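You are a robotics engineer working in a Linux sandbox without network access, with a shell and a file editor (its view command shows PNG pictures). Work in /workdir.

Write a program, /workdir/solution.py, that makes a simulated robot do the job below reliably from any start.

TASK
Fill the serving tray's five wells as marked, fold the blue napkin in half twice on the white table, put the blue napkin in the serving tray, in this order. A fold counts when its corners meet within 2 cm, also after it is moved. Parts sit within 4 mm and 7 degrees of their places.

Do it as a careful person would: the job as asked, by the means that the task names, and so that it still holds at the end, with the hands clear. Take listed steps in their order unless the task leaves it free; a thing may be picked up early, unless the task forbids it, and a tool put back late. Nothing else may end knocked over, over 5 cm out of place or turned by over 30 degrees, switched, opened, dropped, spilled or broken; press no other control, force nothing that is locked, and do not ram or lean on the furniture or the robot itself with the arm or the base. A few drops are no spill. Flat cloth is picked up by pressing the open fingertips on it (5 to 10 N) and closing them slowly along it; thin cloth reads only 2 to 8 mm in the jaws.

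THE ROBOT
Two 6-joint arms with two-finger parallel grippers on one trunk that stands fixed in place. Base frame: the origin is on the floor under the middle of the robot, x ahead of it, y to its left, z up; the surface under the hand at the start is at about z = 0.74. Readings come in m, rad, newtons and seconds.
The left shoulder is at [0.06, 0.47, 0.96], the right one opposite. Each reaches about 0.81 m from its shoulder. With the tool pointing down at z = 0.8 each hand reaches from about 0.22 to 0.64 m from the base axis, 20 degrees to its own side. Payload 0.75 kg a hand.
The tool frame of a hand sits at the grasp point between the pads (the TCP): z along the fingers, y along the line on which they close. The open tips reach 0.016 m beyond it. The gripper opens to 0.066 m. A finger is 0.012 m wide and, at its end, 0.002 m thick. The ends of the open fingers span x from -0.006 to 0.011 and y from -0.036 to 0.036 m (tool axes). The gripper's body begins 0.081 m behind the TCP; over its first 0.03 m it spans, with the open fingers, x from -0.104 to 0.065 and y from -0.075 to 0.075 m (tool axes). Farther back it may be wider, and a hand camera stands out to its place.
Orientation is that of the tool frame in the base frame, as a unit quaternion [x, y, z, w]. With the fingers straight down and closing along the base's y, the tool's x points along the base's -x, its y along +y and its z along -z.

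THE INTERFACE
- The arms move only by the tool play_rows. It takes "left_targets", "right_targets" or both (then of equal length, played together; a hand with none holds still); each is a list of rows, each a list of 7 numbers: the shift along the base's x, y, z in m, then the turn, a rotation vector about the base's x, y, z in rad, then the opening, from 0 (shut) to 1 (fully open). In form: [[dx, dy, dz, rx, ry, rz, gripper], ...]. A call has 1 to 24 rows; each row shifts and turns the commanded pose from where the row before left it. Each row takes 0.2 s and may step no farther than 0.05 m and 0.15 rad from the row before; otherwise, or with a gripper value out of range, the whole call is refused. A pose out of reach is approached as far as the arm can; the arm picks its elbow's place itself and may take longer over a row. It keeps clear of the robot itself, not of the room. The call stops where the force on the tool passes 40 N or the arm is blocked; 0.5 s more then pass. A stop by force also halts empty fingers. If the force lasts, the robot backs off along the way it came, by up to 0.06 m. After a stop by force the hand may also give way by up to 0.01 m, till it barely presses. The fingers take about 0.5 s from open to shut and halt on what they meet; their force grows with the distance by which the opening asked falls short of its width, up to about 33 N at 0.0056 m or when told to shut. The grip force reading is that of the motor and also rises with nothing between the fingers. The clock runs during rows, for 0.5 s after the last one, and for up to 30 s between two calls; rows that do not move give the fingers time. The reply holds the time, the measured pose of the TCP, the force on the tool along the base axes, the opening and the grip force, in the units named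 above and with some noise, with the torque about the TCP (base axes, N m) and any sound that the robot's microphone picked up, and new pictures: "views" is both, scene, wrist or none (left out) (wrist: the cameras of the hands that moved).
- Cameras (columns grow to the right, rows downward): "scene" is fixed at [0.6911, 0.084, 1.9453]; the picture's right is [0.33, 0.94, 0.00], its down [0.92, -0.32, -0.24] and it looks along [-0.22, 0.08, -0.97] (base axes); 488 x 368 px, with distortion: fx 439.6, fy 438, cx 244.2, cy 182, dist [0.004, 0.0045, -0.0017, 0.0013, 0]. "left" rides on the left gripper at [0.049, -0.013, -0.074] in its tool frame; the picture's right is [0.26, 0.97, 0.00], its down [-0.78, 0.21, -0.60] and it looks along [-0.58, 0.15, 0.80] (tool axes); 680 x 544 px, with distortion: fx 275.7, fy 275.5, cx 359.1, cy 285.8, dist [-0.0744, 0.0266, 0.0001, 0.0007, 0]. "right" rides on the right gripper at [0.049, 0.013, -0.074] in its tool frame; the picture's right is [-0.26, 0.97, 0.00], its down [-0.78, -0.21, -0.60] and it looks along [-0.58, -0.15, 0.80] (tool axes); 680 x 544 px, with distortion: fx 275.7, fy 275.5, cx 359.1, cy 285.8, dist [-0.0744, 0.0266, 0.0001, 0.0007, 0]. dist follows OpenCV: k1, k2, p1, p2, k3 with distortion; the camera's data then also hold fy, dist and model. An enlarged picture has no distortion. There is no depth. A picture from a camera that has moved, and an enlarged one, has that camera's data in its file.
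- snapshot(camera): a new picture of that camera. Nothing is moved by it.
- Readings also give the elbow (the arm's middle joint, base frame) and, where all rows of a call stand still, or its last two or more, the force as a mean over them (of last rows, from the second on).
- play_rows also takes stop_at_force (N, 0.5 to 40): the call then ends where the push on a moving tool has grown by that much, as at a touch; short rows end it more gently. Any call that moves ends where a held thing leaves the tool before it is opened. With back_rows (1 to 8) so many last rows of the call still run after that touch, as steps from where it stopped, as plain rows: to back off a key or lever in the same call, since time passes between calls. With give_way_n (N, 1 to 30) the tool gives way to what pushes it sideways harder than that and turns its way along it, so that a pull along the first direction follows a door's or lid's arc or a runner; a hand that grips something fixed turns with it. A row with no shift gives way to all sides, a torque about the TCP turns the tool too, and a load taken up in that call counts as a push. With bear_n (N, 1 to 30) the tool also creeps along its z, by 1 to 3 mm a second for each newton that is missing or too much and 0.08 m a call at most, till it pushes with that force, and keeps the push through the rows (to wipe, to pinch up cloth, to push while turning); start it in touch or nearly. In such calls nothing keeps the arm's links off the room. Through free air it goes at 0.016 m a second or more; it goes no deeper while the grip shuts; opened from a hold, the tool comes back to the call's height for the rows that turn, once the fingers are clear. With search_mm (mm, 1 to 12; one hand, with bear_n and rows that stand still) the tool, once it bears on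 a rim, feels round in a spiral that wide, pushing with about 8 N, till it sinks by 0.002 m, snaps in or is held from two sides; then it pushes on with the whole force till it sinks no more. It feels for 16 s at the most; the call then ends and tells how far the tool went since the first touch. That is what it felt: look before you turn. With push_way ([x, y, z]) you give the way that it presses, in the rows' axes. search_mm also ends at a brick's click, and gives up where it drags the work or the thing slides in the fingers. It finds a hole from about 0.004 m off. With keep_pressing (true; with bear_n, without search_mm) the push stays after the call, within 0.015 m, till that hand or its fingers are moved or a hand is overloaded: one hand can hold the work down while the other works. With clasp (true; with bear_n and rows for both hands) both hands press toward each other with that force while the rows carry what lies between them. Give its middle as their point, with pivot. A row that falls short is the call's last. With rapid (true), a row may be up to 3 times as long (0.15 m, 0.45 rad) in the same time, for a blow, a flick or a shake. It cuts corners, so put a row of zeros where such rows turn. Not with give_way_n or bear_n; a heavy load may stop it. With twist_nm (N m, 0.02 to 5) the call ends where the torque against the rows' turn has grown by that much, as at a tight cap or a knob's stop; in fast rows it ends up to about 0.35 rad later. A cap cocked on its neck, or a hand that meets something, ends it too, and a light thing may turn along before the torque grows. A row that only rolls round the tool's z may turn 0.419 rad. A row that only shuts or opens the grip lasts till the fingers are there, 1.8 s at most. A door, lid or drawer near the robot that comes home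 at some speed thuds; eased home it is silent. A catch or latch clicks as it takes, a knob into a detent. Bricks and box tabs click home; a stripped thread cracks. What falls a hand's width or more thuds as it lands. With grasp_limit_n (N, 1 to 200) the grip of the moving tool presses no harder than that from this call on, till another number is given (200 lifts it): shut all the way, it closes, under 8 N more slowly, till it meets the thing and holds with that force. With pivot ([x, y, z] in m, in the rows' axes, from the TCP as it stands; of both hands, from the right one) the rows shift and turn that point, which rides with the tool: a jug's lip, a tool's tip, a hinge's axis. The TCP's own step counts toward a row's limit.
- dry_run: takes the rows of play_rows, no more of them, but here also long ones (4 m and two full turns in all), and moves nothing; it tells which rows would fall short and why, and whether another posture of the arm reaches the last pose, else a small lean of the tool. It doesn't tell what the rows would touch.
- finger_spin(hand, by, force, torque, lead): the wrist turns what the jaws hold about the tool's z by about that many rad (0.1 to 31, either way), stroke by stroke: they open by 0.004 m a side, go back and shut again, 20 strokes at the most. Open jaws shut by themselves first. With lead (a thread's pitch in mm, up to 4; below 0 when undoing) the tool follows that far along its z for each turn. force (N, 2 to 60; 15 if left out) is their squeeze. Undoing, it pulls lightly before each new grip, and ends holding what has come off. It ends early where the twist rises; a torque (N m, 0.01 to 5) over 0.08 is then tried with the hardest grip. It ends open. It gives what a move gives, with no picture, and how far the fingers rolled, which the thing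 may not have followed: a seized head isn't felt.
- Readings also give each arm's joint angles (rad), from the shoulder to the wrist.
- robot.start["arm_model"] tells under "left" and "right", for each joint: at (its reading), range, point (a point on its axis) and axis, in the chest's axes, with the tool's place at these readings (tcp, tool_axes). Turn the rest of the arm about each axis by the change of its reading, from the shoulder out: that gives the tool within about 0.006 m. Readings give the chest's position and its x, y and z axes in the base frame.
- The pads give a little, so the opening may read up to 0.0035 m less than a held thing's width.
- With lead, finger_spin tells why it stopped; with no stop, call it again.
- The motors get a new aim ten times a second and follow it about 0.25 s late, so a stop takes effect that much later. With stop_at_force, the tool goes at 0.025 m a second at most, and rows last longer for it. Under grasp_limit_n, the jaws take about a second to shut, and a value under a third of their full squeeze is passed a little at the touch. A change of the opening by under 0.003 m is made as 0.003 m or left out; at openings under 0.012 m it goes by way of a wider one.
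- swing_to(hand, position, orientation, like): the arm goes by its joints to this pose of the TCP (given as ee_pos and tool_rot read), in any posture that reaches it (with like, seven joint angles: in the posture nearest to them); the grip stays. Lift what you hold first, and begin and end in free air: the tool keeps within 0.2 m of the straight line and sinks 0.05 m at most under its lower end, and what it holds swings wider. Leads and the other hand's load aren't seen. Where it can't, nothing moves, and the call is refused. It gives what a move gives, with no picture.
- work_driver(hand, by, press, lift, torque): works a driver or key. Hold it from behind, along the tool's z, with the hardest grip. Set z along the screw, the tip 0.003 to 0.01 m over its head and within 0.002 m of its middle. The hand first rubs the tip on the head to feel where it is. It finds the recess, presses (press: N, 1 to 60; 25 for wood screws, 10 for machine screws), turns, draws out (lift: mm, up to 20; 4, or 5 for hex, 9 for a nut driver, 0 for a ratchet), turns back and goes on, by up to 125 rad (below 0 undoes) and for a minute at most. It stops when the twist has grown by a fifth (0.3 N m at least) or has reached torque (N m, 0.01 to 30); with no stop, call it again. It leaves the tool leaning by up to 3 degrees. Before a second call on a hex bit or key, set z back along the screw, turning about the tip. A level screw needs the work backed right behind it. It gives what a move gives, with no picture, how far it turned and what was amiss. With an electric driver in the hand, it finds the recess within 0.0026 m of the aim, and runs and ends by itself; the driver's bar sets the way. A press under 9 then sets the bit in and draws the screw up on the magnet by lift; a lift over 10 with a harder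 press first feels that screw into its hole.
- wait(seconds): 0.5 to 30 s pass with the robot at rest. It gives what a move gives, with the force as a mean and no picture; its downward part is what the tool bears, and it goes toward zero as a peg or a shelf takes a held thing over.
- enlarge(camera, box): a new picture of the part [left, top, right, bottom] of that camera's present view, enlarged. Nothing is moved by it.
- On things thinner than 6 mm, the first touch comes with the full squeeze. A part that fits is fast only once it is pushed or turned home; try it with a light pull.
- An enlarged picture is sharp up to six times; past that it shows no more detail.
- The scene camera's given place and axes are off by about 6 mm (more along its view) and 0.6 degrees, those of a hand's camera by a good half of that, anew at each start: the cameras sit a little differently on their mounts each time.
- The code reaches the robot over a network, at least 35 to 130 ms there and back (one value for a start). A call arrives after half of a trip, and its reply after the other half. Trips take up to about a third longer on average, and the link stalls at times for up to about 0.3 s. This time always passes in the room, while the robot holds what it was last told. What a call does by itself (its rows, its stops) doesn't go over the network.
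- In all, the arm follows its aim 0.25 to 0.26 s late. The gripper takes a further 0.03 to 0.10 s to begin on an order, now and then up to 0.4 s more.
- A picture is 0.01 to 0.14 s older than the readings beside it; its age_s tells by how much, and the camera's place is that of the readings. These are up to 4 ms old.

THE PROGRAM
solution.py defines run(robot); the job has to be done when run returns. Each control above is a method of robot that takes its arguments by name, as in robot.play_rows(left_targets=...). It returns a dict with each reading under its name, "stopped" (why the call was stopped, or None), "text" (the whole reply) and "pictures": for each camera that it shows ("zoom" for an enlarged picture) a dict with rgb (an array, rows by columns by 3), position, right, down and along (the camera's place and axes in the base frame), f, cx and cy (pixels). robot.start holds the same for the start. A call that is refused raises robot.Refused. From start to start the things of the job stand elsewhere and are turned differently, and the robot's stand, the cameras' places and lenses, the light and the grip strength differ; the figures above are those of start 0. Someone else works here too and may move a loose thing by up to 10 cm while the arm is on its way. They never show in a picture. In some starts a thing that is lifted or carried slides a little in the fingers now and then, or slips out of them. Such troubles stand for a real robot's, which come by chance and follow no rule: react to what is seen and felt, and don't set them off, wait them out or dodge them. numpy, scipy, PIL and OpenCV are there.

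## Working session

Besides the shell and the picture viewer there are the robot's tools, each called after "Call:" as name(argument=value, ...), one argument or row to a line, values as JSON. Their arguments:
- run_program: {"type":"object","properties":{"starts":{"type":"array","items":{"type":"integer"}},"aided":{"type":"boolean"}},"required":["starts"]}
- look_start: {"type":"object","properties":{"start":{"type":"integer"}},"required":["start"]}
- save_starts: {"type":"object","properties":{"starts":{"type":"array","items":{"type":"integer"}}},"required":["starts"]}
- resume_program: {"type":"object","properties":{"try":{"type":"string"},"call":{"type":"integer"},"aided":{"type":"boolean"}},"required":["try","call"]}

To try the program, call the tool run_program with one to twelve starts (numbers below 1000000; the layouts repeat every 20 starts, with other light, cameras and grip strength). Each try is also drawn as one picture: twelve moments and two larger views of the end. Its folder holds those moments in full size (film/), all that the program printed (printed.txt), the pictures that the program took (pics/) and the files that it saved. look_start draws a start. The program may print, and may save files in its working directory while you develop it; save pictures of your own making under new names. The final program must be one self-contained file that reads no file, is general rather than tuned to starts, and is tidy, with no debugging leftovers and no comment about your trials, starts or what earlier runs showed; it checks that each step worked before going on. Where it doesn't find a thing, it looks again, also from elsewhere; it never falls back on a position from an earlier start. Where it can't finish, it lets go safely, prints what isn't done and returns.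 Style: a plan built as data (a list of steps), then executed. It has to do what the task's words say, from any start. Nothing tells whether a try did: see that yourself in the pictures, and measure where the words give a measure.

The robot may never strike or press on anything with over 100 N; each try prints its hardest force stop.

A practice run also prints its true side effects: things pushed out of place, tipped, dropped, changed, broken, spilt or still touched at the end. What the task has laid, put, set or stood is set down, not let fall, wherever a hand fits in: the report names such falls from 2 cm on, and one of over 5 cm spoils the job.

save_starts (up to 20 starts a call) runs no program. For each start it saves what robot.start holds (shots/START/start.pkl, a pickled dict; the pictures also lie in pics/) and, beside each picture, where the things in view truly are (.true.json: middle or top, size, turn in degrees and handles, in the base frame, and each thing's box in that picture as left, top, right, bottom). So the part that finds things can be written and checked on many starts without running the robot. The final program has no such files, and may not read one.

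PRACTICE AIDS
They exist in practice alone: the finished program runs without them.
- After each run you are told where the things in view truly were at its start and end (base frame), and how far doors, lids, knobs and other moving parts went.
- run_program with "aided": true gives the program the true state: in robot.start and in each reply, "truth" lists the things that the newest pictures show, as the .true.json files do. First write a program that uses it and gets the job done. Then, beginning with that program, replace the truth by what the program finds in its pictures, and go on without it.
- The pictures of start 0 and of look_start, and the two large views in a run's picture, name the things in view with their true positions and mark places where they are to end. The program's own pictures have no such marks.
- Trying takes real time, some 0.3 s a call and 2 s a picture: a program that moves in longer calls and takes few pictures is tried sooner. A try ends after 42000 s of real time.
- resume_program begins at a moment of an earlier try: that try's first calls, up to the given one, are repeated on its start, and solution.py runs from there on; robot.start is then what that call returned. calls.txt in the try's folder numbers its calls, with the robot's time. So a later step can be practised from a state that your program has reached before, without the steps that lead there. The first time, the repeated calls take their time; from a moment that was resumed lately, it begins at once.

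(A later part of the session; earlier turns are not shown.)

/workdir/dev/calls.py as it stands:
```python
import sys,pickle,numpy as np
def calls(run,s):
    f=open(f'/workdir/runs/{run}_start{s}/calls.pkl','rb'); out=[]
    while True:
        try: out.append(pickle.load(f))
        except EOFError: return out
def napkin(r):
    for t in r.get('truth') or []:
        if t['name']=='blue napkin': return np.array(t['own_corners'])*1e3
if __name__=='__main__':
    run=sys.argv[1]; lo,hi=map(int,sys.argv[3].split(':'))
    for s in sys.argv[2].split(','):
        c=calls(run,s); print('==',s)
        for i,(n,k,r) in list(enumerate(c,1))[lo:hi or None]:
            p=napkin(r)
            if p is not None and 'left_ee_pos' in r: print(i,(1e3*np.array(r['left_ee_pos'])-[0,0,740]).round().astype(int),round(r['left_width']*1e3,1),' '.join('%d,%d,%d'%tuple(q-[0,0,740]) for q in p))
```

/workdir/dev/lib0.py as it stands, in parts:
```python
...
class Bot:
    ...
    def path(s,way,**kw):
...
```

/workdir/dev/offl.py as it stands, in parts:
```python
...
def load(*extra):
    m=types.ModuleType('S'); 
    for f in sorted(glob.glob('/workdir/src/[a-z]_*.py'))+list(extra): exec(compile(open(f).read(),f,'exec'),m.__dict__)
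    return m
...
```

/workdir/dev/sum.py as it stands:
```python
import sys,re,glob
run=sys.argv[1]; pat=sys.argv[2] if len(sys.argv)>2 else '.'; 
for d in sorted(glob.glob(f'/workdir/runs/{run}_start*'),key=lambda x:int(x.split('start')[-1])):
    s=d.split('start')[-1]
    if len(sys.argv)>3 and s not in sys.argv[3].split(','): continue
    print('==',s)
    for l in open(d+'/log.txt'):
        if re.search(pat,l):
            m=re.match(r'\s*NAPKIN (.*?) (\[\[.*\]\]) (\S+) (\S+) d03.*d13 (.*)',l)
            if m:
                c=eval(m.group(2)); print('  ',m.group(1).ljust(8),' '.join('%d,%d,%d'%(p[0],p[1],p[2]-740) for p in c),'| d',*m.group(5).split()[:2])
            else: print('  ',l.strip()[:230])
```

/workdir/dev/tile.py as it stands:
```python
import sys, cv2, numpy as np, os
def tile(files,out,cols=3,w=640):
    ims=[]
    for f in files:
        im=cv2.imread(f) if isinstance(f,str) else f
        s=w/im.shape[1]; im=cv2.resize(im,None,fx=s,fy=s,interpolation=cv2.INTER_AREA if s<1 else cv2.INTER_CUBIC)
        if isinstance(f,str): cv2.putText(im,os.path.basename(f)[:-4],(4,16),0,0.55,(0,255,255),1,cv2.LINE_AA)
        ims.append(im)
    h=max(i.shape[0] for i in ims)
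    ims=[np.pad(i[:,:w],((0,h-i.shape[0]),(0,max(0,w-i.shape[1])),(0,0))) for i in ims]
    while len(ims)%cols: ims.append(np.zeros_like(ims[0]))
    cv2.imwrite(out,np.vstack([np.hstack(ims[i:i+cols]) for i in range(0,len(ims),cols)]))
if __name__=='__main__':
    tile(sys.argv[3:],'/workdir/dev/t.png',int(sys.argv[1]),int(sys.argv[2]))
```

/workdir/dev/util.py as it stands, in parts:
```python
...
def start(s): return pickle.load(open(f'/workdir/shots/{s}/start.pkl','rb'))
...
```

```bash
cd /workdir && cat dev/sq.py | head -30; python3 dev/sq.py 039
```

```text
"""rectified views of the napkin after the second fold (or at the end); usage sq.py RUN [marker]"""
import sys,re,json,glob; sys.path.insert(0,'/workdir/dev')
import cv2, numpy as np, offl
from pic2 import files
from tile import tile
S=offl.load()
run=sys.argv[1]; mark=sys.argv[2] if len(sys.argv)>2 else 'FOLD2'
def pic(f):
    j=json.load(open(f[:-4]+'.json')); j['rgb']=cv2.imread(f)[...,::-1]; return j
ims=[]
for d in sorted(glob.glob(f'/workdir/runs/{run}_start*'),key=lambda d:int(d.split('start')[1])):
    s=int(d.split('start')[1]); t=open(d+'/log.txt').read()
    if mark not in t: continue
    n=int(re.findall(r'\[(\d+)\] t=',t[:t.index(mark)])[-1]); fs=files(run,s,'zoom'); c=min(x for x in fs if x>=n)
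    v=S.View(pic(fs[c])); cl=S.Cloth(v,0.747,S.WORK_AREA); m=cl.box()[0][:2,3]
    p=S.Map(v,m-0.12,m+0.12,0.747,0.0006); im=np.ascontiguousarray(np.clip(p.shade*235,0,255).astype('uint8')[::-1,::-1,::-1])
    for k in range(0,400,33): cv2.line(im,(k,392),(k,400),(0,0,255),1); cv2.line(im,(392,k),(400,k),(0,0,255),1)
    cv2.putText(im,f's{s}',(4,20),0,0.7,(0,0,0),2); ims.append(im)
tile(ims,'/workdir/dev/t.png',4,400)
```

View /workdir/dev/t.png

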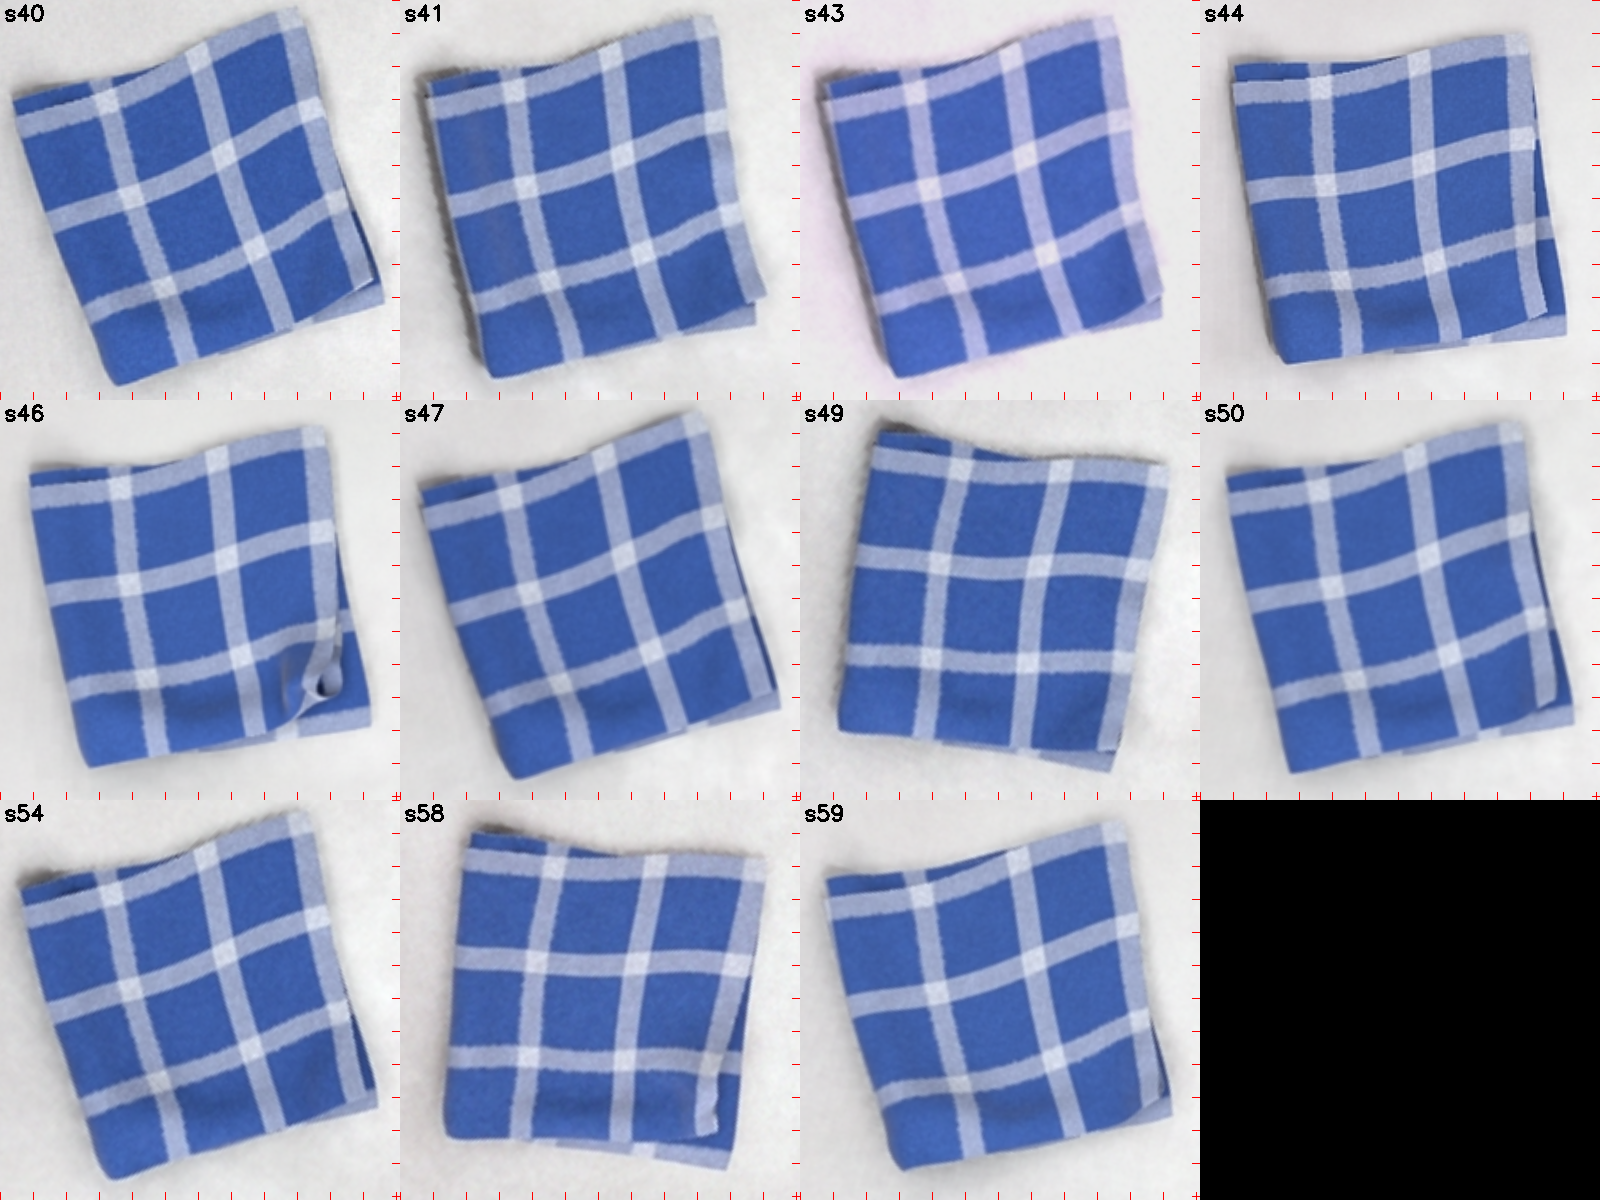

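```bash
cd /workdir && awk '/STEP take the folded/,0' runs/039_start57/log.txt | grep -vE 'bearings' | cut -c1-210 | head -90
```

```text
STEP take the folded napkin's open corner 116
[117] t=238.7 (455) | r [ 239.5 -501.4  999.9] e[-0.5 -1.4  0.3] F[-4.  2. -3.] w20.2 
[120] t=243.2 (473) | r [ 448.8 -154.1  853. ] e[-1.5  0.6  2.2] F[-8. -7.  1.] w60.2 
[121] t=244.7 (478) | r [ 447.9 -154.8  769.8] e[-1.2  1.   2.1] F[1. 2. 3.] w60.2 
[122] t=247.3 (490) | r [ 448.4 -155.9  758.8] e[-0.7 -0.2 -8.9] F[-6. -4.  6.] w60.1 
    pressed right [-2.1 -1.2  2.8] [-0.4  0.3  0.4]
AT pinned tip off [-4, 4, 3] corners from goal [[151, 41, 1], [151, -324, 1], [150, -328, 1], [136, 37, 2]] top 0.758 w 1.7
[123] t=249.2 (501) | l [370.9  14.3 777.4] e[0.9 0.2 0.6] F[ 2. -2.  3.] w55.0 
AT open tip off [1, 0, 1] corners from goal [[152, 42, 1], [151, -324, 1], [150, -328, 1], [138, 38, 2]] top 0.765 w 55.0
[124] t=253.2 (525) | l [472.9  27.5 776.5] e[-2.3  0.2 -0.3] F[-6.  5.  4.] w55.0 
AT slid tip off [-2, 0, 0] corners from goal [[48, 30, 5], [45, -335, 1], [44, -339, 1], [36, 25, 6]] top 0.764 w 55.0
[125] t=256.2 (540) | l [474.4  29.1 776.8] e[0.9 0.1 0. ] F[-8.  5.  5.] w55.0 
AT round tip off [1, 0, 0] corners from goal [[49, 29, 8], [45, -335, 1], [44, -339, 1], [38, 24, 10]] top 0.758 w 55.0
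[126] t=258.2 (553) | l [472.7  39.7 762.1] e[ 0.3 -2.5  0.3] F[ 4. -5.  1.] w2.0 
AT shut tip off [0, -2, 6] corners from goal [[46, 25, 24], [46, -335, 1], [45, -339, 1], [36, 18, 25]] top 0.769 w 2.0
[127] t=259.7 (559) | r [ 452.3 -154.5  856.6] e[3.3 0.8 3. ] F[-0. -0. -5.] w60.2 
STEP fold the napkin in half again 127
[128] t=263.6 (576) | r [ 244.2 -498.4 1002. ] e[4.2 1.4 2.2] F[5. 0. 3.] w60.2 
    held [46, 31, -11]
[131] t=265.4 (585) | r [ 240.5 -500.2 1000.8] e[ 0.5 -0.3  1. ] F[6. 0. 2.] w60.2 
AT seen tip off [-46, -30, 10] corners from goal [[0, -1, 21], [2, -362, 1], [1, -366, 1], [-10, -10, 25]] top 0.768 w 2.0
[134] t=270.3 (609) | r [317.7  24.1 844.2] e[ 5.7 -0.5  4.4] F[-2. -6.  3.] w51.2 
[135] t=271.6 (616) | r [341.8  39.3 776.3] e[ 0.7 -1.5  1.4] F[-4. -6.  5.] w51.2 
[136] t=274.5 (628) | r [343.3  42.6 761.4] e[  2.4   2.  -13.2] F[-3. -8.  7.] w51.0 
    pressed right [1.6 0.5 2.5] [ 0.3  0.  -0.6]
[137] t=277.9 (645) | r [354.6  32.  761.8] e[-3.6 14.   1.8] F[1. 8. 7.] w0.0 
    closed right [-2.5 14.3  3.9] [ 1.2 -0.8  1.1] WIDTH 0.0
    NAPKIN closed [[515, 64, 761], [507, -286, 741], [506, -290, 741], [506, 55, 765]] 0.768 0.5 d03 d12 d01 d23 d02 d13 13 4 351 346 355 342
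[138] t=279.4 (651) | r [329.7   3.7 834.4] e[ 5.  -9.4 -7.4] F[ 3.  7. -5.] w0.0 
[139] t=283.3 (665) | r [ 245.3 -510.1  994.1] e[  5.3 -10.   -5.5] F[-5.  2. -4.] w0.0 
AT seen tip off [-46, -38, 10] corners from goal [[-2, -7, 21], [2, -360, 1], [1, -364, 1], [-11, -16, 25]] top 0.768 w 2.0
[142] t=287.9 (684) | r [319.9  26.5 832.6] e[  4.8 -11.1  -7.2] F[-2. -7.  4.] w55.2 
[143] t=289.2 (688) | r [348.2  46.5 774.1] e[ 3.2 -6.  -0.9] F[-3. -8.  4.] w55.2 
[144] t=292.1 (701) | r [349.3  52.2 761.5] e[  4.5  -0.1 -13.3] F[-3. -9.  7.] w54.7 
    pressed right [ 3.7 -1.6  2.4] [-0.1 -0.1 -0.4]
[145] t=295.5 (721) | r [358.6  41.8 761.9] e[-5.5 16.9  1.9] F[1. 9. 7.] w0.0 
    closed right [-2.5 15.3  4. ] [ 1.4 -0.6  1.1] WIDTH 0.0
    NAPKIN closed [[516, 64, 761], [492, -279, 741], [491, -283, 741], [506, 54, 765]] 0.768 0.49 d03 d12 d01 d23 d02 d13 15 4 344 338 348 334
[146] t=297.0 (728) | r [332.6  14.8 833.5] e[ 4.6 -9.3 -8.3] F[ 3.  8. -6.] w0.0 
[147] t=300.9 (743) | r [ 246.3 -508.7  992.6] e[ 6.3 -8.6 -7.1] F[-4.  2. -3.] w0.0 
AT seen tip off [-48, -44, 10] corners from goal [[-6, -11, 21], [3, -362, 1], [1, -366, 1], [-14, -21, 25]] top 0.768 w 2.0
[150] t=305.5 (764) | r [322.2  46.1 832.7] e[ 4.  -9.7 -7.1] F[-3. -9.  2.] w51.9 
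[151] t=306.8 (769) | r [353.1  61.7 773. ] e[ 4.  -7.1 -1.9] F[-3. -9.  4.] w51.9 
[152] t=309.7 (785) | r [353.3  69.5 761.7] e[  4.5   0.8 -13.1] F[-3. -9.  6.] w51.7 
    pressed right [ 3.8 -0.8  2.7] [-0.2 -0.3 -0.1]
[153] t=313.1 (805) | r [362.2  57.3 761.8] e[-3.6 14.7  1.5] F[2. 9. 7.] w0.0 
    closed right [-0.4 14.1  3.9] [ 1.4 -1.3  1.5] WIDTH 0.0
    NAPKIN closed [[516, 63, 762], [477, -276, 741], [475, -279, 741], [506, 54, 766]] 0.768 0.49 d03 d12 d01 d23 d02 d13 14 4 342 335 345 332
[154] t=314.6 (810) | r [331.8  33.  834.6] e[ 1.4 -8.2 -7. ] F[ 3.  8. -5.] w0.0 
[155] t=318.5 (824) | r [ 241.8 -507.8  994.1] e[ 1.9 -7.8 -5.5] F[-4.  3. -3.] w0.0 
AT seen tip off [-47, -47, 10] corners from goal [[-6, -13, 22], [3, -361, 1], [2, -366, 1], [-15, -24, 25]] top 0.768 w 2.0
[158] t=323.1 (844) | r [319.1  54.5 836.2] e[ 0.9 -8.6 -3.7] F[ -2. -10.   3.] w58.9 
[159] t=324.4 (849) | r [352.4  69.4 772.4] e[ 2.6 -5.2 -2.7] F[ -4. -10.   5.] w58.9 
[160] t=327.2 (860) | r [353.2  73.6 761.8] e[  3.7  -0.9 -13.1] F[ -3. -11.   7.] w58.7 
    pressed right [ 3.  -2.4  2.7] [-0.4 -0.3 -0. ]
[161] t=330.7 (876) | r [360.8  59.3 761.7] e[-5.  16.4  1.4] F[ 2. 10.  7.] w0.0 
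    closed right [-2.7 14.2  3.8] [ 1.2 -1.   1.9] WIDTH 0.0
    NAPKIN closed [[517, 61, 763], [464, -274, 741], [462, -277, 741], [507, 53, 766]] 0.768 0.49 d03 d12 d01 d23 d02 d13 13 4 340 334 343 331
[162] t=332.1 (881) | r [332.6  34.9 834.9] e[ 4.1 -9.9 -6.8] F[ 2.  9. -5.] w0.0 
[163] t=336.0 (892) | r [ 243.5 -508.6  993.2] e[ 3.6 -8.5 -6.5] F[-4.  3. -4.] w0.0 
AT seen tip off [-44, -53, 10] corners from goal [[-2, -19, 22], [2, -362, 1], [2, -366, 1], [-11, -29, 25]] top 0.768 w 2.0
[166] t=340.8 (911) | r [327.1  65.2 834.2] e[  5.1 -10.6  -5.6] F[ -2. -10.   2.] w55.0 
[167] t=342.1 (915) | r [357.8  80.8 772.9] e[ 3.9 -5.6 -2.1] F[ -3. -12.   4.] w55.0 
[168] t=344.9 (928) | r [358.1  85.  761.3] e[  4.4  -1.3 -13.6] F[ -3. -11.   6.] w54.7 
    pressed right [ 3.7 -2.8  2.2] [-0.2 -0.1 -0.2]
[169] t=348.4 (945) | r [366.4  71.1 761.4] e[-2.7 15.1  1.5] F[ 3. 10.  7.] w0.0 
    closed right [ 0.5 12.5  3.5] [ 1.1 -1.   1. ] WIDTH 0.0
    NAPKIN closed [[517, 59, 764], [456, -266, 741], [454, -269, 741], [507, 52, 767]] 0.769 0.48 d03 d12 d01 d23 d02 d13 13 4 331 326 335 323
[170] t=349.9 (951) | r [332.9  51.3 834.4] e[-0.5 -6.7 -6.9] F[ 4.  9. -5.] w0.0 
[171] t=353.9 (973) | r [ 241.1 -505.8  992.8] e[ 1.2 -5.8 -6.9] F[-5.  2. -4.] w0.0 
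AT seen tip off [-41, -62, 10] corners from goal [[0, -29, 23], [3, -363, 1], [2, -366, 1], [-9, -38, 26]] top 0.768 w 2.0
[174] t=358.8 (1002) | r [323.6  74.2 836.6] e[ 0.7 -9.3 -3.4] F[ -3. -12.   2.] w63.6 
[175] t=360.0 (1007) | r [357.9  88.9 771.1] e[ 2.9 -4.4 -4.1] F[ -4. -12.   3.] w63.6 
[176] t=362.9 (1024) | r [358.9  94.2 761.6] e[  4.    1.  -13.5] F[ -4. -12.   7.] w63.1 
    pressed right [ 3.2 -0.4  2.4] [-0.4 -0.1  0.5]
[177] t=366.3 (1045) | r [366.1  75.8 761.6] e[-4.5 14.6  1.6] F[ 3. 11.  7.] w0.0 
    closed right [-1.9 14.3  3.7] [ 0.8 -1.   1.8] WIDTH 0.0
    NAPKIN closed [[517, 61, 762], [450, -260, 741], [448, -263, 741], [507, 52, 767]] 0.772 0.48 d03 d12 d01 d23 d02 d13 14 4 329 322 332 318
[178] t=367.8 (1053) | r [336.2  54.3 833.7] e[ 3.1 -8.8 -8. ] F[ 3. 10. -4.] w0.0 
TROUBLE the napkin's closed corner is not caught
```

```bash
cd /workdir && python3 dev/sum.py 039 'closed right|test lift|held|left_y' | cut -c1-120
```

```text
== 40
   closed right [-0.2  2.7  0.9] [-0.2 -0.2  1. ] WIDTH 2.0
   left_y 0.005000000000000018
   held [45, 30, -10]
   closed right [-2.  14.1  2.7] [ 1.3 -1.5  1.4] WIDTH 0.0
   closed right [-0.1 15.1  2.9] [ 1.5 -1.1  1.4] WIDTH 1.8
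   test lift 1.8
== 41
   [139] t=251.2 (373) | l [651.8 489.  814.7] e[-14.7   2.6 -33. ] F[-4. -0. -0.] w0.0 stopped in row 3 (left hand): th
   closed right [-0.9  4.   2.3] [ 0.8 -0.1  0. ] WIDTH 2.0
   left_y 0.045
   held [44, 30, -9]
   closed right [-3.1 14.1  4.4] [ 1.5 -1.1  0.9] WIDTH 0.0
   closed right [-1.6 13.6  4.2] [ 1.2 -1.3  1.2] WIDTH 2.5
   test lift 1.7
== 43
   closed right [0.9 2.7 2.6] [ 0.3 -0.2 -0. ] WIDTH 1.8
   left_y 0.010000000000000016
   held [45, 28, -5]
   closed right [-1.8 14.7  5.3] [ 1.5 -0.9  1.1] WIDTH 1.8
   test lift 1.8
== 44
   closed right [1.3 0.3 2.2] [ 0.2 -0.3  0.5] WIDTH 1.8
   left_y 0.02000000000000001
   held [44, 31, -11]
   closed right [ 1.1 16.2  5.3] [ 2.4 -1.6  0.8] WIDTH 2.1
   test lift 2.1
== 46
   closed right [0.6 2.1 3.1] [ 0.1 -0.5  0.3] WIDTH 2.7
   left_y 0.035
   held [47, 29, -9]
   closed right [-1.6 15.   2.7] [ 1.6 -1.2  1.2] WIDTH 0.0
   closed right [ 0.4 14.7  2.7] [ 1.5 -1.2  1.2] WIDTH 2.7
   test lift 1.5
== 47
   closed right [2.8 2.8 3.3] [ 0.2 -0.5  0.1] WIDTH 4.0
   left_y 0.030000000000000006
   held [44, 29, -10]
   closed right [-2.1 14.9  4.3] [ 1.8 -0.7  1.3] WIDTH 0.0
   closed right [-1.8 15.3  4.4] [ 1.8 -1.2  0.9] WIDTH 1.8
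   test lift 1.8
== 49
   closed right [4.5 0.4 2.1] [ 0.4 -0.5 -0.6] WIDTH 1.9
   left_y 0.02000000000000001
   held [43, 28, -10]
   closed right [-2.4 15.3  3.1] [ 1.4 -0.5  1.1] WIDTH 1.4
   test lift 0.8
   closed right [-1.  14.6  3.1] [ 1.3 -1.3  1.2] WIDTH 0.0
   closed right [-0.5 14.5  2.9] [ 1.  -1.6  1.8] WIDTH 1.1
   test lift 1.1
   closed right [-0.  12.7  2.8] [ 1.3 -1.1  1.6] WIDTH 1.4
   test lift 1.4
== 50
   closed right [0.2 1.3 3.3] [ 0.1 -0.3  0.6] WIDTH 4.6
   left_y 0.045
   held [45, 30, -10]
   closed right [-0.8 13.4  3.8] [ 1.5 -0.8  1.1] WIDTH 0.0
   closed right [-1.5 14.8  4. ] [ 1.7 -1.   1.2] WIDTH 0.0
   closed right [ 1.1 13.4  4.4] [ 1.7 -1.1  0.9] WIDTH 2.8
   test lift 2.4
== 54
   closed right [-0.4 -0.8  1. ] [-0.  -0.1  0. ] WIDTH 1.8
   left_y 0.045
   held [43, 31, -11]
   closed right [-2.8 15.3  3.9] [ 1.5 -0.8  1.4] WIDTH 0.0
   closed right [-2.6 14.2  3.4] [ 1.6 -1.2  1.5] WIDTH 2.1
   test lift 1.8
== 57
   closed right [0.1 1.7 1.4] [-0.1  0.1  0.2] WIDTH 2.0
   left_y 0.02500000000000001
   held [46, 31, -11]
   closed right [-2.5 14.3  3.9] [ 1.2 -0.8  1.1] WIDTH 0.0
   closed right [-2.5 15.3  4. ] [ 1.4 -0.6  1.1] WIDTH 0.0
   closed right [-0.4 14.1  3.9] [ 1.4 -1.3  1.5] WIDTH 0.0
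   closed right [-2.7 14.2  3.8] [ 1.2 -1.   1.9] WIDTH 0.0
   closed right [ 0.5 12.5  3.5] [ 1.1 -1.   1. ] WIDTH 0.0
   closed right [-1.9 14.3  3.7] [ 0.8 -1.   1.8] WIDTH 0.0
== 58
   closed right [ 1.8 -0.2  4.2] [ 0.1 -0.5 -0.1] WIDTH 3.6
   left_y 0.02500000000000001
   held [43, 30, -11]
   closed right [-0.7 15.4  5.3] [ 0.8 -0.6  1. ] WIDTH 1.0
   test lift 0.5
   closed right [ 1.6 14.3  5.1] [ 1.  -0.7  1.3] WIDTH 1.5
   test lift 1.5
== 59
   closed right [-2.1 -1.1  1.8] [-0.2  0.1  0. ] WIDTH 1.8
   left_y 0.045
   held [44, 30, -11]
   closed right [-0.2 14.   4.8] [ 1.7 -1.4  0.7] WIDTH 1.8
   test lift 1.8
```

```bash
cd /workdir && for s in 44 59 50 54; do grep -B1 -E 'closed right' runs/039_start$s/log.txt | grep -oE '^\[[0-9]+\]|WIDTH.*' | tr '\n' ' '; echo; done; python3 dev/pic2.py 4 500 039:57:right:135,136,137,138,144,145,176,177
```

```text
WIDTH 1.8 WIDTH 1.8 [136] WIDTH 2.1 
WIDTH 2.5 WIDTH 1.8 [153] WIDTH 1.8 
WIDTH 4.2 WIDTH 4.6 [187] WIDTH 0.0 [195] WIDTH 0.0 [203] WIDTH 2.8 
WIDTH 2.3 WIDTH 1.8 [120] WIDTH 0.0 [128] WIDTH 2.1 
```

View /workdir/dev/t.png

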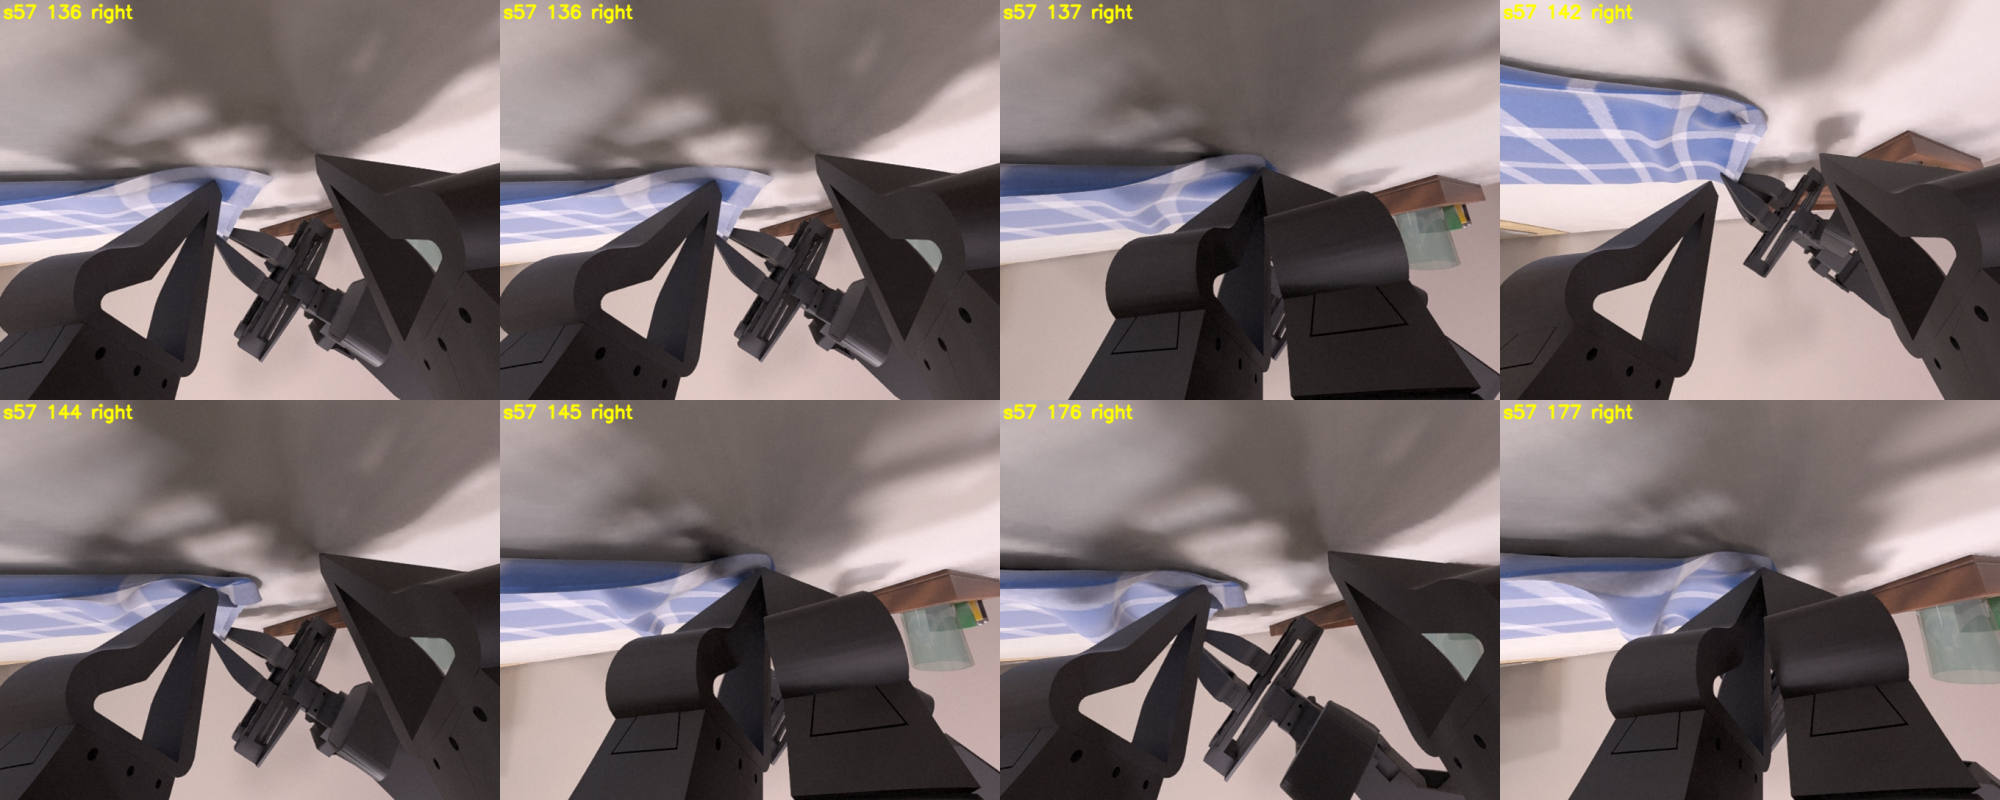

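```bash
cd /workdir && for r in 026 027 028 029 030 031 032 033 034 035 036 037 038; do ls -d runs/${r}_start* >/dev/null 2>&1 || continue; echo "##### $r"; for d in $(ls -d runs/${r}_start* | sort -t t -k3 -n); do [ -f $d/log.txt ] || continue; v=$(grep -m1 VARIANT $d/log.txt | grep -oE "'(deep|across|rtilt|rlag|lean|rlean|yaw)': [^,}]*" | sed 's/np.float64//' | cut -c1-18 | tr '\n' ' '); w=$(awk '/fold1/,0' $d/log.txt | grep -E 'closed right|test lift' | sed -E 's/.*closed right \[([^]]*)\].*WIDTH/(\1) w/; s/ +test lift/ lift/' | tr -s ' ' | tr '\n' ' '); [ -n "$w" ] && echo "${d##*_} $v | $w"; done; done | cut -c1-200
```

```text
##### 026
##### 027
##### 028
##### 029
##### 030
##### 031
##### 032
start1 'yaw': 31  | (0.1 9.7 4.5) w 2.4 
start11 'yaw': 36  | (-2. 12.2 1.4) w 0.0 
start15 'yaw': 31  | (-2.6 11.9 3.8) w 0.0 
start19 'yaw': 36  | ( 0.9 10.6 5.3) w 2.7 
##### 033
start0 'deep': 0.026 'across': 0.016  | (-1.9 12.8 3.4) w 0.0 (-0.3 11.9 3.5) w 2.3 
start1 'deep': 0.026 'across': 0.016  | (-1.2 12.5 4.3) w 2.0 
start3 'deep': 0.031 'across': 0.016  | (-1.6 13.2 5. ) w 0.0 (-1.7 11.8 4.6) w 1.8 
start6 'deep': 0.026 'across': 0.02  | (-0.5 12.5 1.9) w 2.4 
start7 'deep': 0.026 'across': 0.02  | (-1.5 13.9 4.6) w 1.6 
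start9 'deep': 0.031 'across': 0.02  | (-1.2 13.4 3.2) w 2.8 
start10 'deep': 0.031 'across': 0.02  | (-1.8 13.6 4.1) w 3.4 
start14 'deep': 0.026 'across': 0.016  | (-2.3 13.6 4.4) w 1.7 
start17 'deep': 0.026 'across': 0.016  | (-3. 13.1 4.4) w 0.0 (-0.9 12.1 4.3) w 2.0 
start18 'deep': 0.031 'across': 0.016  | (-1. 13.9 4.4) w 1.8 
start19 'deep': 0.031 'across': 0.016  | ( 0.4 14.4 5. ) w 0.0 ( 0.2 11.8 4.4) w 2.0 
##### 034
##### 035
##### 036
start0 'deep': 0.027 'across': 0.018  | (3.1 6.7 4. ) w 0.0 (3.7 7.3 4.1) w 0.0 (3.2 8. 4.1) w 2.3 
start1 'deep': 0.027 'across': 0.018  | (1.4 7.2 5. ) w 2.2 
start3 'deep': 0.027 'across': 0.018  | (1.7 7.5 4.6) w 2.1 
start4 'deep': 0.027 'across': 0.018  | ( 5.6 10.3 4.4) w 1.7 
start6 'deep': 0.027 'across': 0.018  | (3.1 7.3 2.7) w 1.7 
start7 'deep': 0.027 'across': 0.018  | (2.3 9.2 4.6) w 0.0 (2.6 9. 4.8) w 2.0 
start9 'deep': 0.027 'across': 0.018  | (1.9 7.8 3.2) w 2.8 
start10 'deep': 0.027 'across': 0.018  | (2.7 8. 4. ) w 0.0 (1.6 9.2 4.3) w 1.7 
start14 'deep': 0.027 'across': 0.018  | (-2.9 14.3 4.7) w 1.7 
start17 'deep': 0.027 'across': 0.018  | (-1.6 11.4 4.2) w 2.0 
start18 'deep': 0.027 'across': 0.018  | (-1.3 15.1 5. ) w 1.8 
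start19 'deep': 0.027 'across': 0.018  | ( 0.3 13.4 5. ) w 2.3 
##### 037
start0  | (-0.9 11.2 3.4) w 1.5  lift 1.5 
start1  | (-5.4 16.2 4.7) w 0.0 (-4.4 16.5 4.7) w 0.0 (-5.3 17.5 4. ) w 0.0 (-4.5 16.3 4.5) w 0.0 (-5.1 17.1 4.5) w 0.0 
start3  | (-1.1 12.2 4.8) w 1.8  lift 1.8 
start4  | (-1.4 18. 4.5) w 0.0 (-0.2 17.6 4.2) w 0.0 (-0.9 17.5 4.1) w 1.1  lift 1.1 
start6  | (-0.9 11.2 1.9) w 2.0  lift 2.0 
start7  | (-18. 27. 3.3) w 0.0 (-2.8 17.7 4.5) w 0.0 (-21.6 30.1 3.8) w 0.0 (-3.7 17.3 4.7) w 0.0 (-22.5 32.2 4. ) w 0.0 
start9  | (-0.6 12.8 3.1) w 0.0 ( 0.3 12. 3.1) w 2.2  lift 2.2 
start14  | (-0.2 12.2 4.5) w 1.5  lift 0.0 (-1.9 13.1 4.4) w 1.9  lift 1.9 
start17  | (-5.5 15.2 3.9) w 0.0 (-22. 27.3 2.8) w 0.0 (-4.6 16.5 3.7) w 0.0 (-6.2 17.2 4. ) w 0.0 (-23.7 28.9 3.1) w 0.0 
start18  | ( 3.4 12.1 5. ) w 0.0 ( 2.3 12.9 4.3) w 1.8  lift 1.8 
start19  | (-1. 16. 4.8) w 0.0 (-1.3 16.8 4.5) w 0.0 (-1.7 17. 4.6) w 0.0 (-1.7 16.1 4.5) w 0.0 (-1.8 15.1 4.2) w 0.0 
##### 038
start0 'rtilt': (0.034906 'rlag': 0.0  | (-1.3 14.6 3.9) w 1.1  lift 0.4 (-0.1 13.3 4.2) w 2.3  lift 2.3 
start1 'rtilt': (0.034906 'rlag': 0.0  | (-0.7 13.5 4.7) w 2.2  lift 2.2 
start3 'rtilt': (0.034906 'rlag': 0.0  | (-2.4 14. 4.7) w 0.7 (-2.1 13.2 4.7) w 2.1  lift 1.8 
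start4 'rtilt': (0.034906 'rlag': 0.004  | ( 0.9 15.8 4.8) w 1.7  lift 1.7 
start6 'rtilt': (0.034906 'rlag': 0.004  | ( 0.3 13.9 2.7) w 1.9  lift 1.9 
start7 'rtilt': (0.034906 'rlag': 0.004  | (-2.9 15.6 4.5) w 0.0 (-2.8 15.6 4.6) w 1.6  lift 1.6 
start9 'rtilt': (0.034906 'rlag': 0.0  | ( 1.7 10.7 3.3) w 1.5  lift 1.5 
start10 'rtilt': (0.034906 'rlag': 0.0  | (-2. 15. 4.1) w 0.7 (-0.9 13.5 4. ) w 1.7  lift 1.7 
start14 'rtilt': (0.034906 'rlag': 0.0  | (-1.6 12.6 4.7) w 1.7  lift 1.7 
start17 'rtilt': (0.034906 'rlag': 0.004  | (-3.7 14. 4.5) w 0.0 (-3.2 14.7 4.3) w 2.4  lift 2.4 
start18 'rtilt': (0.034906 'rlag': 0.004  | (-2.2 15.2 4.9) w 0.0 (-0.1 15.8 4.9) w 1.4  lift 1.4 
start19 'rtilt': (0.034906 'rlag': 0.004  | ( 0.3 14.4 5.1) w 2.0  lift 2.0 
```

```bash
cd /workdir && ls dev; grep -l -i -E 'resum|pickle.load' dev/*.py; ls runs/039_start57 runs/039_start57/pics | head -30; head -5 runs/039_start57/calls.txt; ls -d runs/*resum* runs/037* 2>/dev/null | head -20; cat dev/offl.py
```

```text
V.json
base.py
build.sh
calls.py
clean.py
col.py
e.py
e1.py
e10.py
e11.py
e12.py
e13.py
e14.py
e15.py
e16.py
e17.py
e18.py
e18m.py
e19.py
e2.py
e20.py
e21.py
e3.py
e3a.py
e3b.py
e4.py
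e5.py
e6.py
e7.py
e8.py
e9.py
ear.py
ear2.py
errm.py
fake.py
fing.pkl
fing.py
fing2.py
fric.py
lag.pkl
lag.py
lag2.py
layouts.txt
lib0.py
m_left0.png
m_left1.png
m_right0.png
m_right1.png
m_scene0.png
m_scene1.png
mont.py
nip.py
o0.png
o5.png
o9.png
offl.py
old_b_arm.py
old_cloth_see.py
optb.py
pic.py
pic2.py
play.pkl
rec.py
recpic.py
sag.npy
scoop.py
sol_033.py
sq.py
src_032
src_033
src_036
src_037
src_038
stiff.npy
sum.py
synth.py
t.png
t1.py
t10.py
t11.py
t12.py
t13.py
t14.py
t15.py
t16.py
t17.py
t18.py
t19.py
t2.py
t20.py
t21.py
t22.py
t23.py
t24.py
t25.py
t26.py
t27.py
t28.py
t29.py
t3.py
t30.py
t31.py
t32.py
t33.py
t34.py
t35.py
t36.py
t37.py
t38.py
t39.py
t4.py
t40.py
t41.py
t42.py
t43.py
t5.py
t6.py
t7.py
t8.py
t9.py
t_a.png
t_b.png
tile.py
traym.py
util.py
dev/calls.py
dev/errm.py
dev/fric.py
dev/lag.py
dev/lag2.py
dev/mont.py
dev/offl.py
dev/t1.py
dev/t2.py
dev/t23.py
dev/t24.py
dev/t27.py
dev/t37.py
dev/traym.py
dev/util.py
runs/039_start57:
calls.pkl
calls.txt
film
film.png
log.txt
pics
printed.txt
solution.py

runs/039_start57/pics:
000_left.json
000_left.png
000_right.json
000_right.png
000_scene.json
000_scene.png
002_scene.json
002_scene.png
003_zoom.json
003_zoom.png
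004_left.json
004_left.png
006_left.json
006_left.png
007_left.json
007_left.png
009_left.json
009_left.png
011_left.json
1 3.6 s play_rows
2 3.8 s snapshot
3 4.8 s enlarge
4 10.3 s play_rows
5 13.7 s play_rows
runs/037_start0
runs/037_start1
runs/037_start10
runs/037_start14
runs/037_start17
runs/037_start18
runs/037_start19
runs/037_start3
runs/037_start4
runs/037_start6
runs/037_start7
runs/037_start9
"""offline harness: loads src + extras, builds arms from a saved start"""
import sys, glob, types, pickle
sys.path.insert(0,'/workdir/dev')
def load(*extra):
    m=types.ModuleType('S'); 
    for f in sorted(glob.glob('/workdir/src/[a-z]_*.py'))+list(extra): exec(compile(open(f).read(),f,'exec'),m.__dict__)
    return m
def start(s): return pickle.load(open(f'/workdir/shots/{s}/start.pkl','rb'))
```

Call:
save_starts(
  starts=[40,41,43,44,46,47,49,50,54,57,58,59],
)

```text
shots/40: start.pkl, pics/000_scene.true.json, pics/000_right.true.json, pics/000_left.true.json
shots/41: start.pkl, pics/000_scene.true.json, pics/000_right.true.json, pics/000_left.true.json
shots/43: start.pkl, pics/000_scene.true.json, pics/000_right.true.json, pics/000_left.true.json
shots/44: start.pkl, pics/000_scene.true.json, pics/000_right.true.json, pics/000_left.true.json
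shots/46: start.pkl, pics/000_scene.true.json, pics/000_right.true.json, pics/000_left.true.json
shots/47: start.pkl, pics/000_scene.true.json, pics/000_right.true.json, pics/000_left.true.json
shots/49: start.pkl, pics/000_scene.true.json, pics/000_right.true.json, pics/000_left.true.json
shots/50: start.pkl, pics/000_scene.true.json, pics/000_right.true.json, pics/000_left.true.json
shots/54: start.pkl, pics/000_scene.true.json, pics/000_right.true.json, pics/000_left.true.json
shots/57: start.pkl, pics/000_scene.true.json, pics/000_right.true.json, pics/000_left.true.json
shots/58: start.pkl, pics/000_scene.true.json, pics/000_right.true.json, pics/000_left.true.json
shots/59: start.pkl, pics/000_scene.true.json, pics/000_right.true.json, pics/000_left.true.json
```

```bash
cd /workdir && cat runs/039_start57/pics/004_left.json; echo; cat runs/039_start57/pics/003_zoom.json; echo; python3 - <<'EOF'
import pickle
s=pickle.load(open('shots/0/start.pkl','rb')); print({k:(v if k!='rgb' else v.dtype) for k,v in s['pictures']['left'].items()})
import sys; sys.path.insert(0,'dev')
from calls import calls
c=calls('039',57); print(c[3][2]['text'][-600:]); print(c[2][2])
EOF
```

```text
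{"position": [0.534, 0.4046, 0.9774], "right": [0.6264, 0.7796, -0.0006], "down": [0.6248, -0.5015, 0.5984], "along": [0.4662, -0.3752, -0.8012], "f": 275.7, "cx": 359.1, "cy": 285.8, "fy": 275.5, "dist": [-0.0744, 0.0266, 0.0001, 0.0007, 0], "model": "radial", "age_s": 0.03}
{"position": [0.774, 0.3065, 1.923], "right": [-0.2754, 0.9613, 0.0], "down": [0.9414, 0.2697, -0.2026], "along": [-0.1947, -0.0558, -0.9793], "f": 840.0, "cx": 178.6, "cy": 140.7, "age_s": 0.098}
{'position': array([0.2947, 0.2747, 1.0636]), 'right': array([-0.2536,  0.9672,  0.0139]), 'down': array([0.7867, 0.1978, 0.5847]), 'along': array([ 0.5628,  0.1593, -0.8112]), 'f': 275.7, 'cx': 359.1, 'cy': 285.8, 'fy': 275.5, 'dist': array([-0.0744,  0.0266,  0.0001,  0.0007,  0.    ]), 'model': 'radial', 'age_s': 0.015, 'rgb': dtype('uint8')}
_force: 0.1
left_joint angles: [0.187, 0.646, 0.0, 1.126, 0.0, 1.368, -0.749]
left_elbow: [0.284, 0.428, 1.1642]
right_ee_pos: [0.239, -0.5001, 1.0011]
right_tool_rot: [0.149, 0.989, -0.003, -0.001]
right_contact_force: [3.9, 0.1, 0.8]
right_wrist_torque: [-0.05, -0.07, -0.09]
right_width: 0.0659
right_grasp_force: 0.1
right_joint angles: [-0.162, -0.581, 0.0, 2.295, -0.005, 1.431, 0.136]
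right_elbow: [-0.0541, -0.4509, 1.2429]
left joints allow a turn about the tool's z of: [2.269, -3.665]
chest position: [-0.0001, -0.0001, 0.96]
chest axes: [[1.0, 0.0, 0.0], [0.0, 1.0, 0.0], [0.0, 0.0, 1.0]]
{'stopped': None, 'text': '2.10 times; it has an f, cx and cy of its own', '2.10 times; it has an f, cx and cy of its own': '', 'truth': [{'name': 'serving tray', 'centre': [0.561, 0.351, 0.756], 'size': [0.3, 0.33, 0.032], 'yaw': 78.0, 'tilt': 0, 'foot_top_z': [0.74, 0.772]}, {'name': 'juice glass', 'centre': [0.588, 0.432, 0.786], 'size': [0.056, 0.055, 0.08], 'yaw': 78.0, 'tilt': 0, 'foot_top_z': [0.746, 0.826]}, {'name': 'green dip pot', 'centre': [0.672, 0.369, 0.769], 'size': [0.05, 0.049, 0.046], 'yaw': 78.0, 'tilt': 0, 'foot_top_z': [0.746, 0.792]}, {'name': 'yellow butter pot', 'centre': [0.652, 0.271, 0.767], 'size': [0.043, 0.042, 0.042], 'yaw': 78.0, 'tilt': 0, 'foot_top_z': [0.746, 0.788]}, {'name': 'white salt shaker', 'centre': [0.552, 0.256, 0.773], 'size': [0.027, 0.027, 0.055], 'yaw': 78.0, 'tilt': 0, 'foot_top_z': [0.746, 0.801]}, {'name': 'black pepper shaker', 'centre': [0.569, 0.339, 0.773], 'size': [0.027, 0.027, 0.055], 'yaw': 78.0, 'tilt': 0, 'foot_top_z': [0.746, 0.801]}, {'name': 'blue napkin', 'centre': [0.495, -0.02, 0.74], 'corners': [[0.672, 0.161, 0.741], [0.311, 0.169, 0.741], [0.309, -0.194, 0.741], [0.67, -0.203, 0.741]], 'top_z': 0.742, 'own_corners': [[0.311, 0.169, 0.741], [0.309, -0.194, 0.741], [0.67, -0.203, 0.741], [0.672, 0.161, 0.741]], 'lies_open': 1.0}, {'name': 'white table', 'top': [0.57, 0.13, 0.74], 'size': [0.9, 0.61], 'yaw': -90.0}, {'name': 'serving tray', 'top': [0.602, 0.343, 0.746], 'size': [0.282, 0.23], 'yaw': 78.0}, {'name': 'yellow screw cap', 'centre': [0.33, -0.493, 0.757], 'size': [0.029, 0.029, 0.034],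 'yaw': 0.0, 'tilt': 0, 'foot_top_z': [0.74, 0.774]}, {'name': 'blue screw cap', 'centre': [0.33, -0.558, 0.757], 'size': [0.029, 0.029, 0.034], 'yaw': 0.0, 'tilt': 0, 'foot_top_z': [0.74, 0.774]}, {'name': 'red screw cap', 'centre': [0.33, -0.428, 0.757], 'size': [0.029, 0.029, 0.034], 'yaw': 0.0, 'tilt': 0, 'foot_top_z': [0.74, 0.774]}, {'name': 'green screw cap', 'centre': [0.33, -0.623, 0.757], 'size': [0.029, 0.029, 0.034], 'yaw': 0.0, 'tilt': 0, 'foot_top_z': [0.74, 0.774]}, {'name': 'white dripper', 'centre': [0.405, -0.501, 0.76], 'size': [0.019, 0.019, 0.024], 'yaw': 0.0, 'tilt': 0, 'foot_top_z': [0.748, 0.772]}, {'name': 'white dripper', 'centre': [0.405, -0.549, 0.76], 'size': [0.019, 0.019, 0.024], 'yaw': 0.0, 'tilt': 0, 'foot_top_z': [0.748, 0.772]}, {'name': 'white dripper', 'centre': [0.405, -0.453, 0.76], 'size': [0.019, 0.019, 0.024], 'yaw': 0.0, 'tilt': 0, 'foot_top_z': [0.748, 0.772]}]}
```

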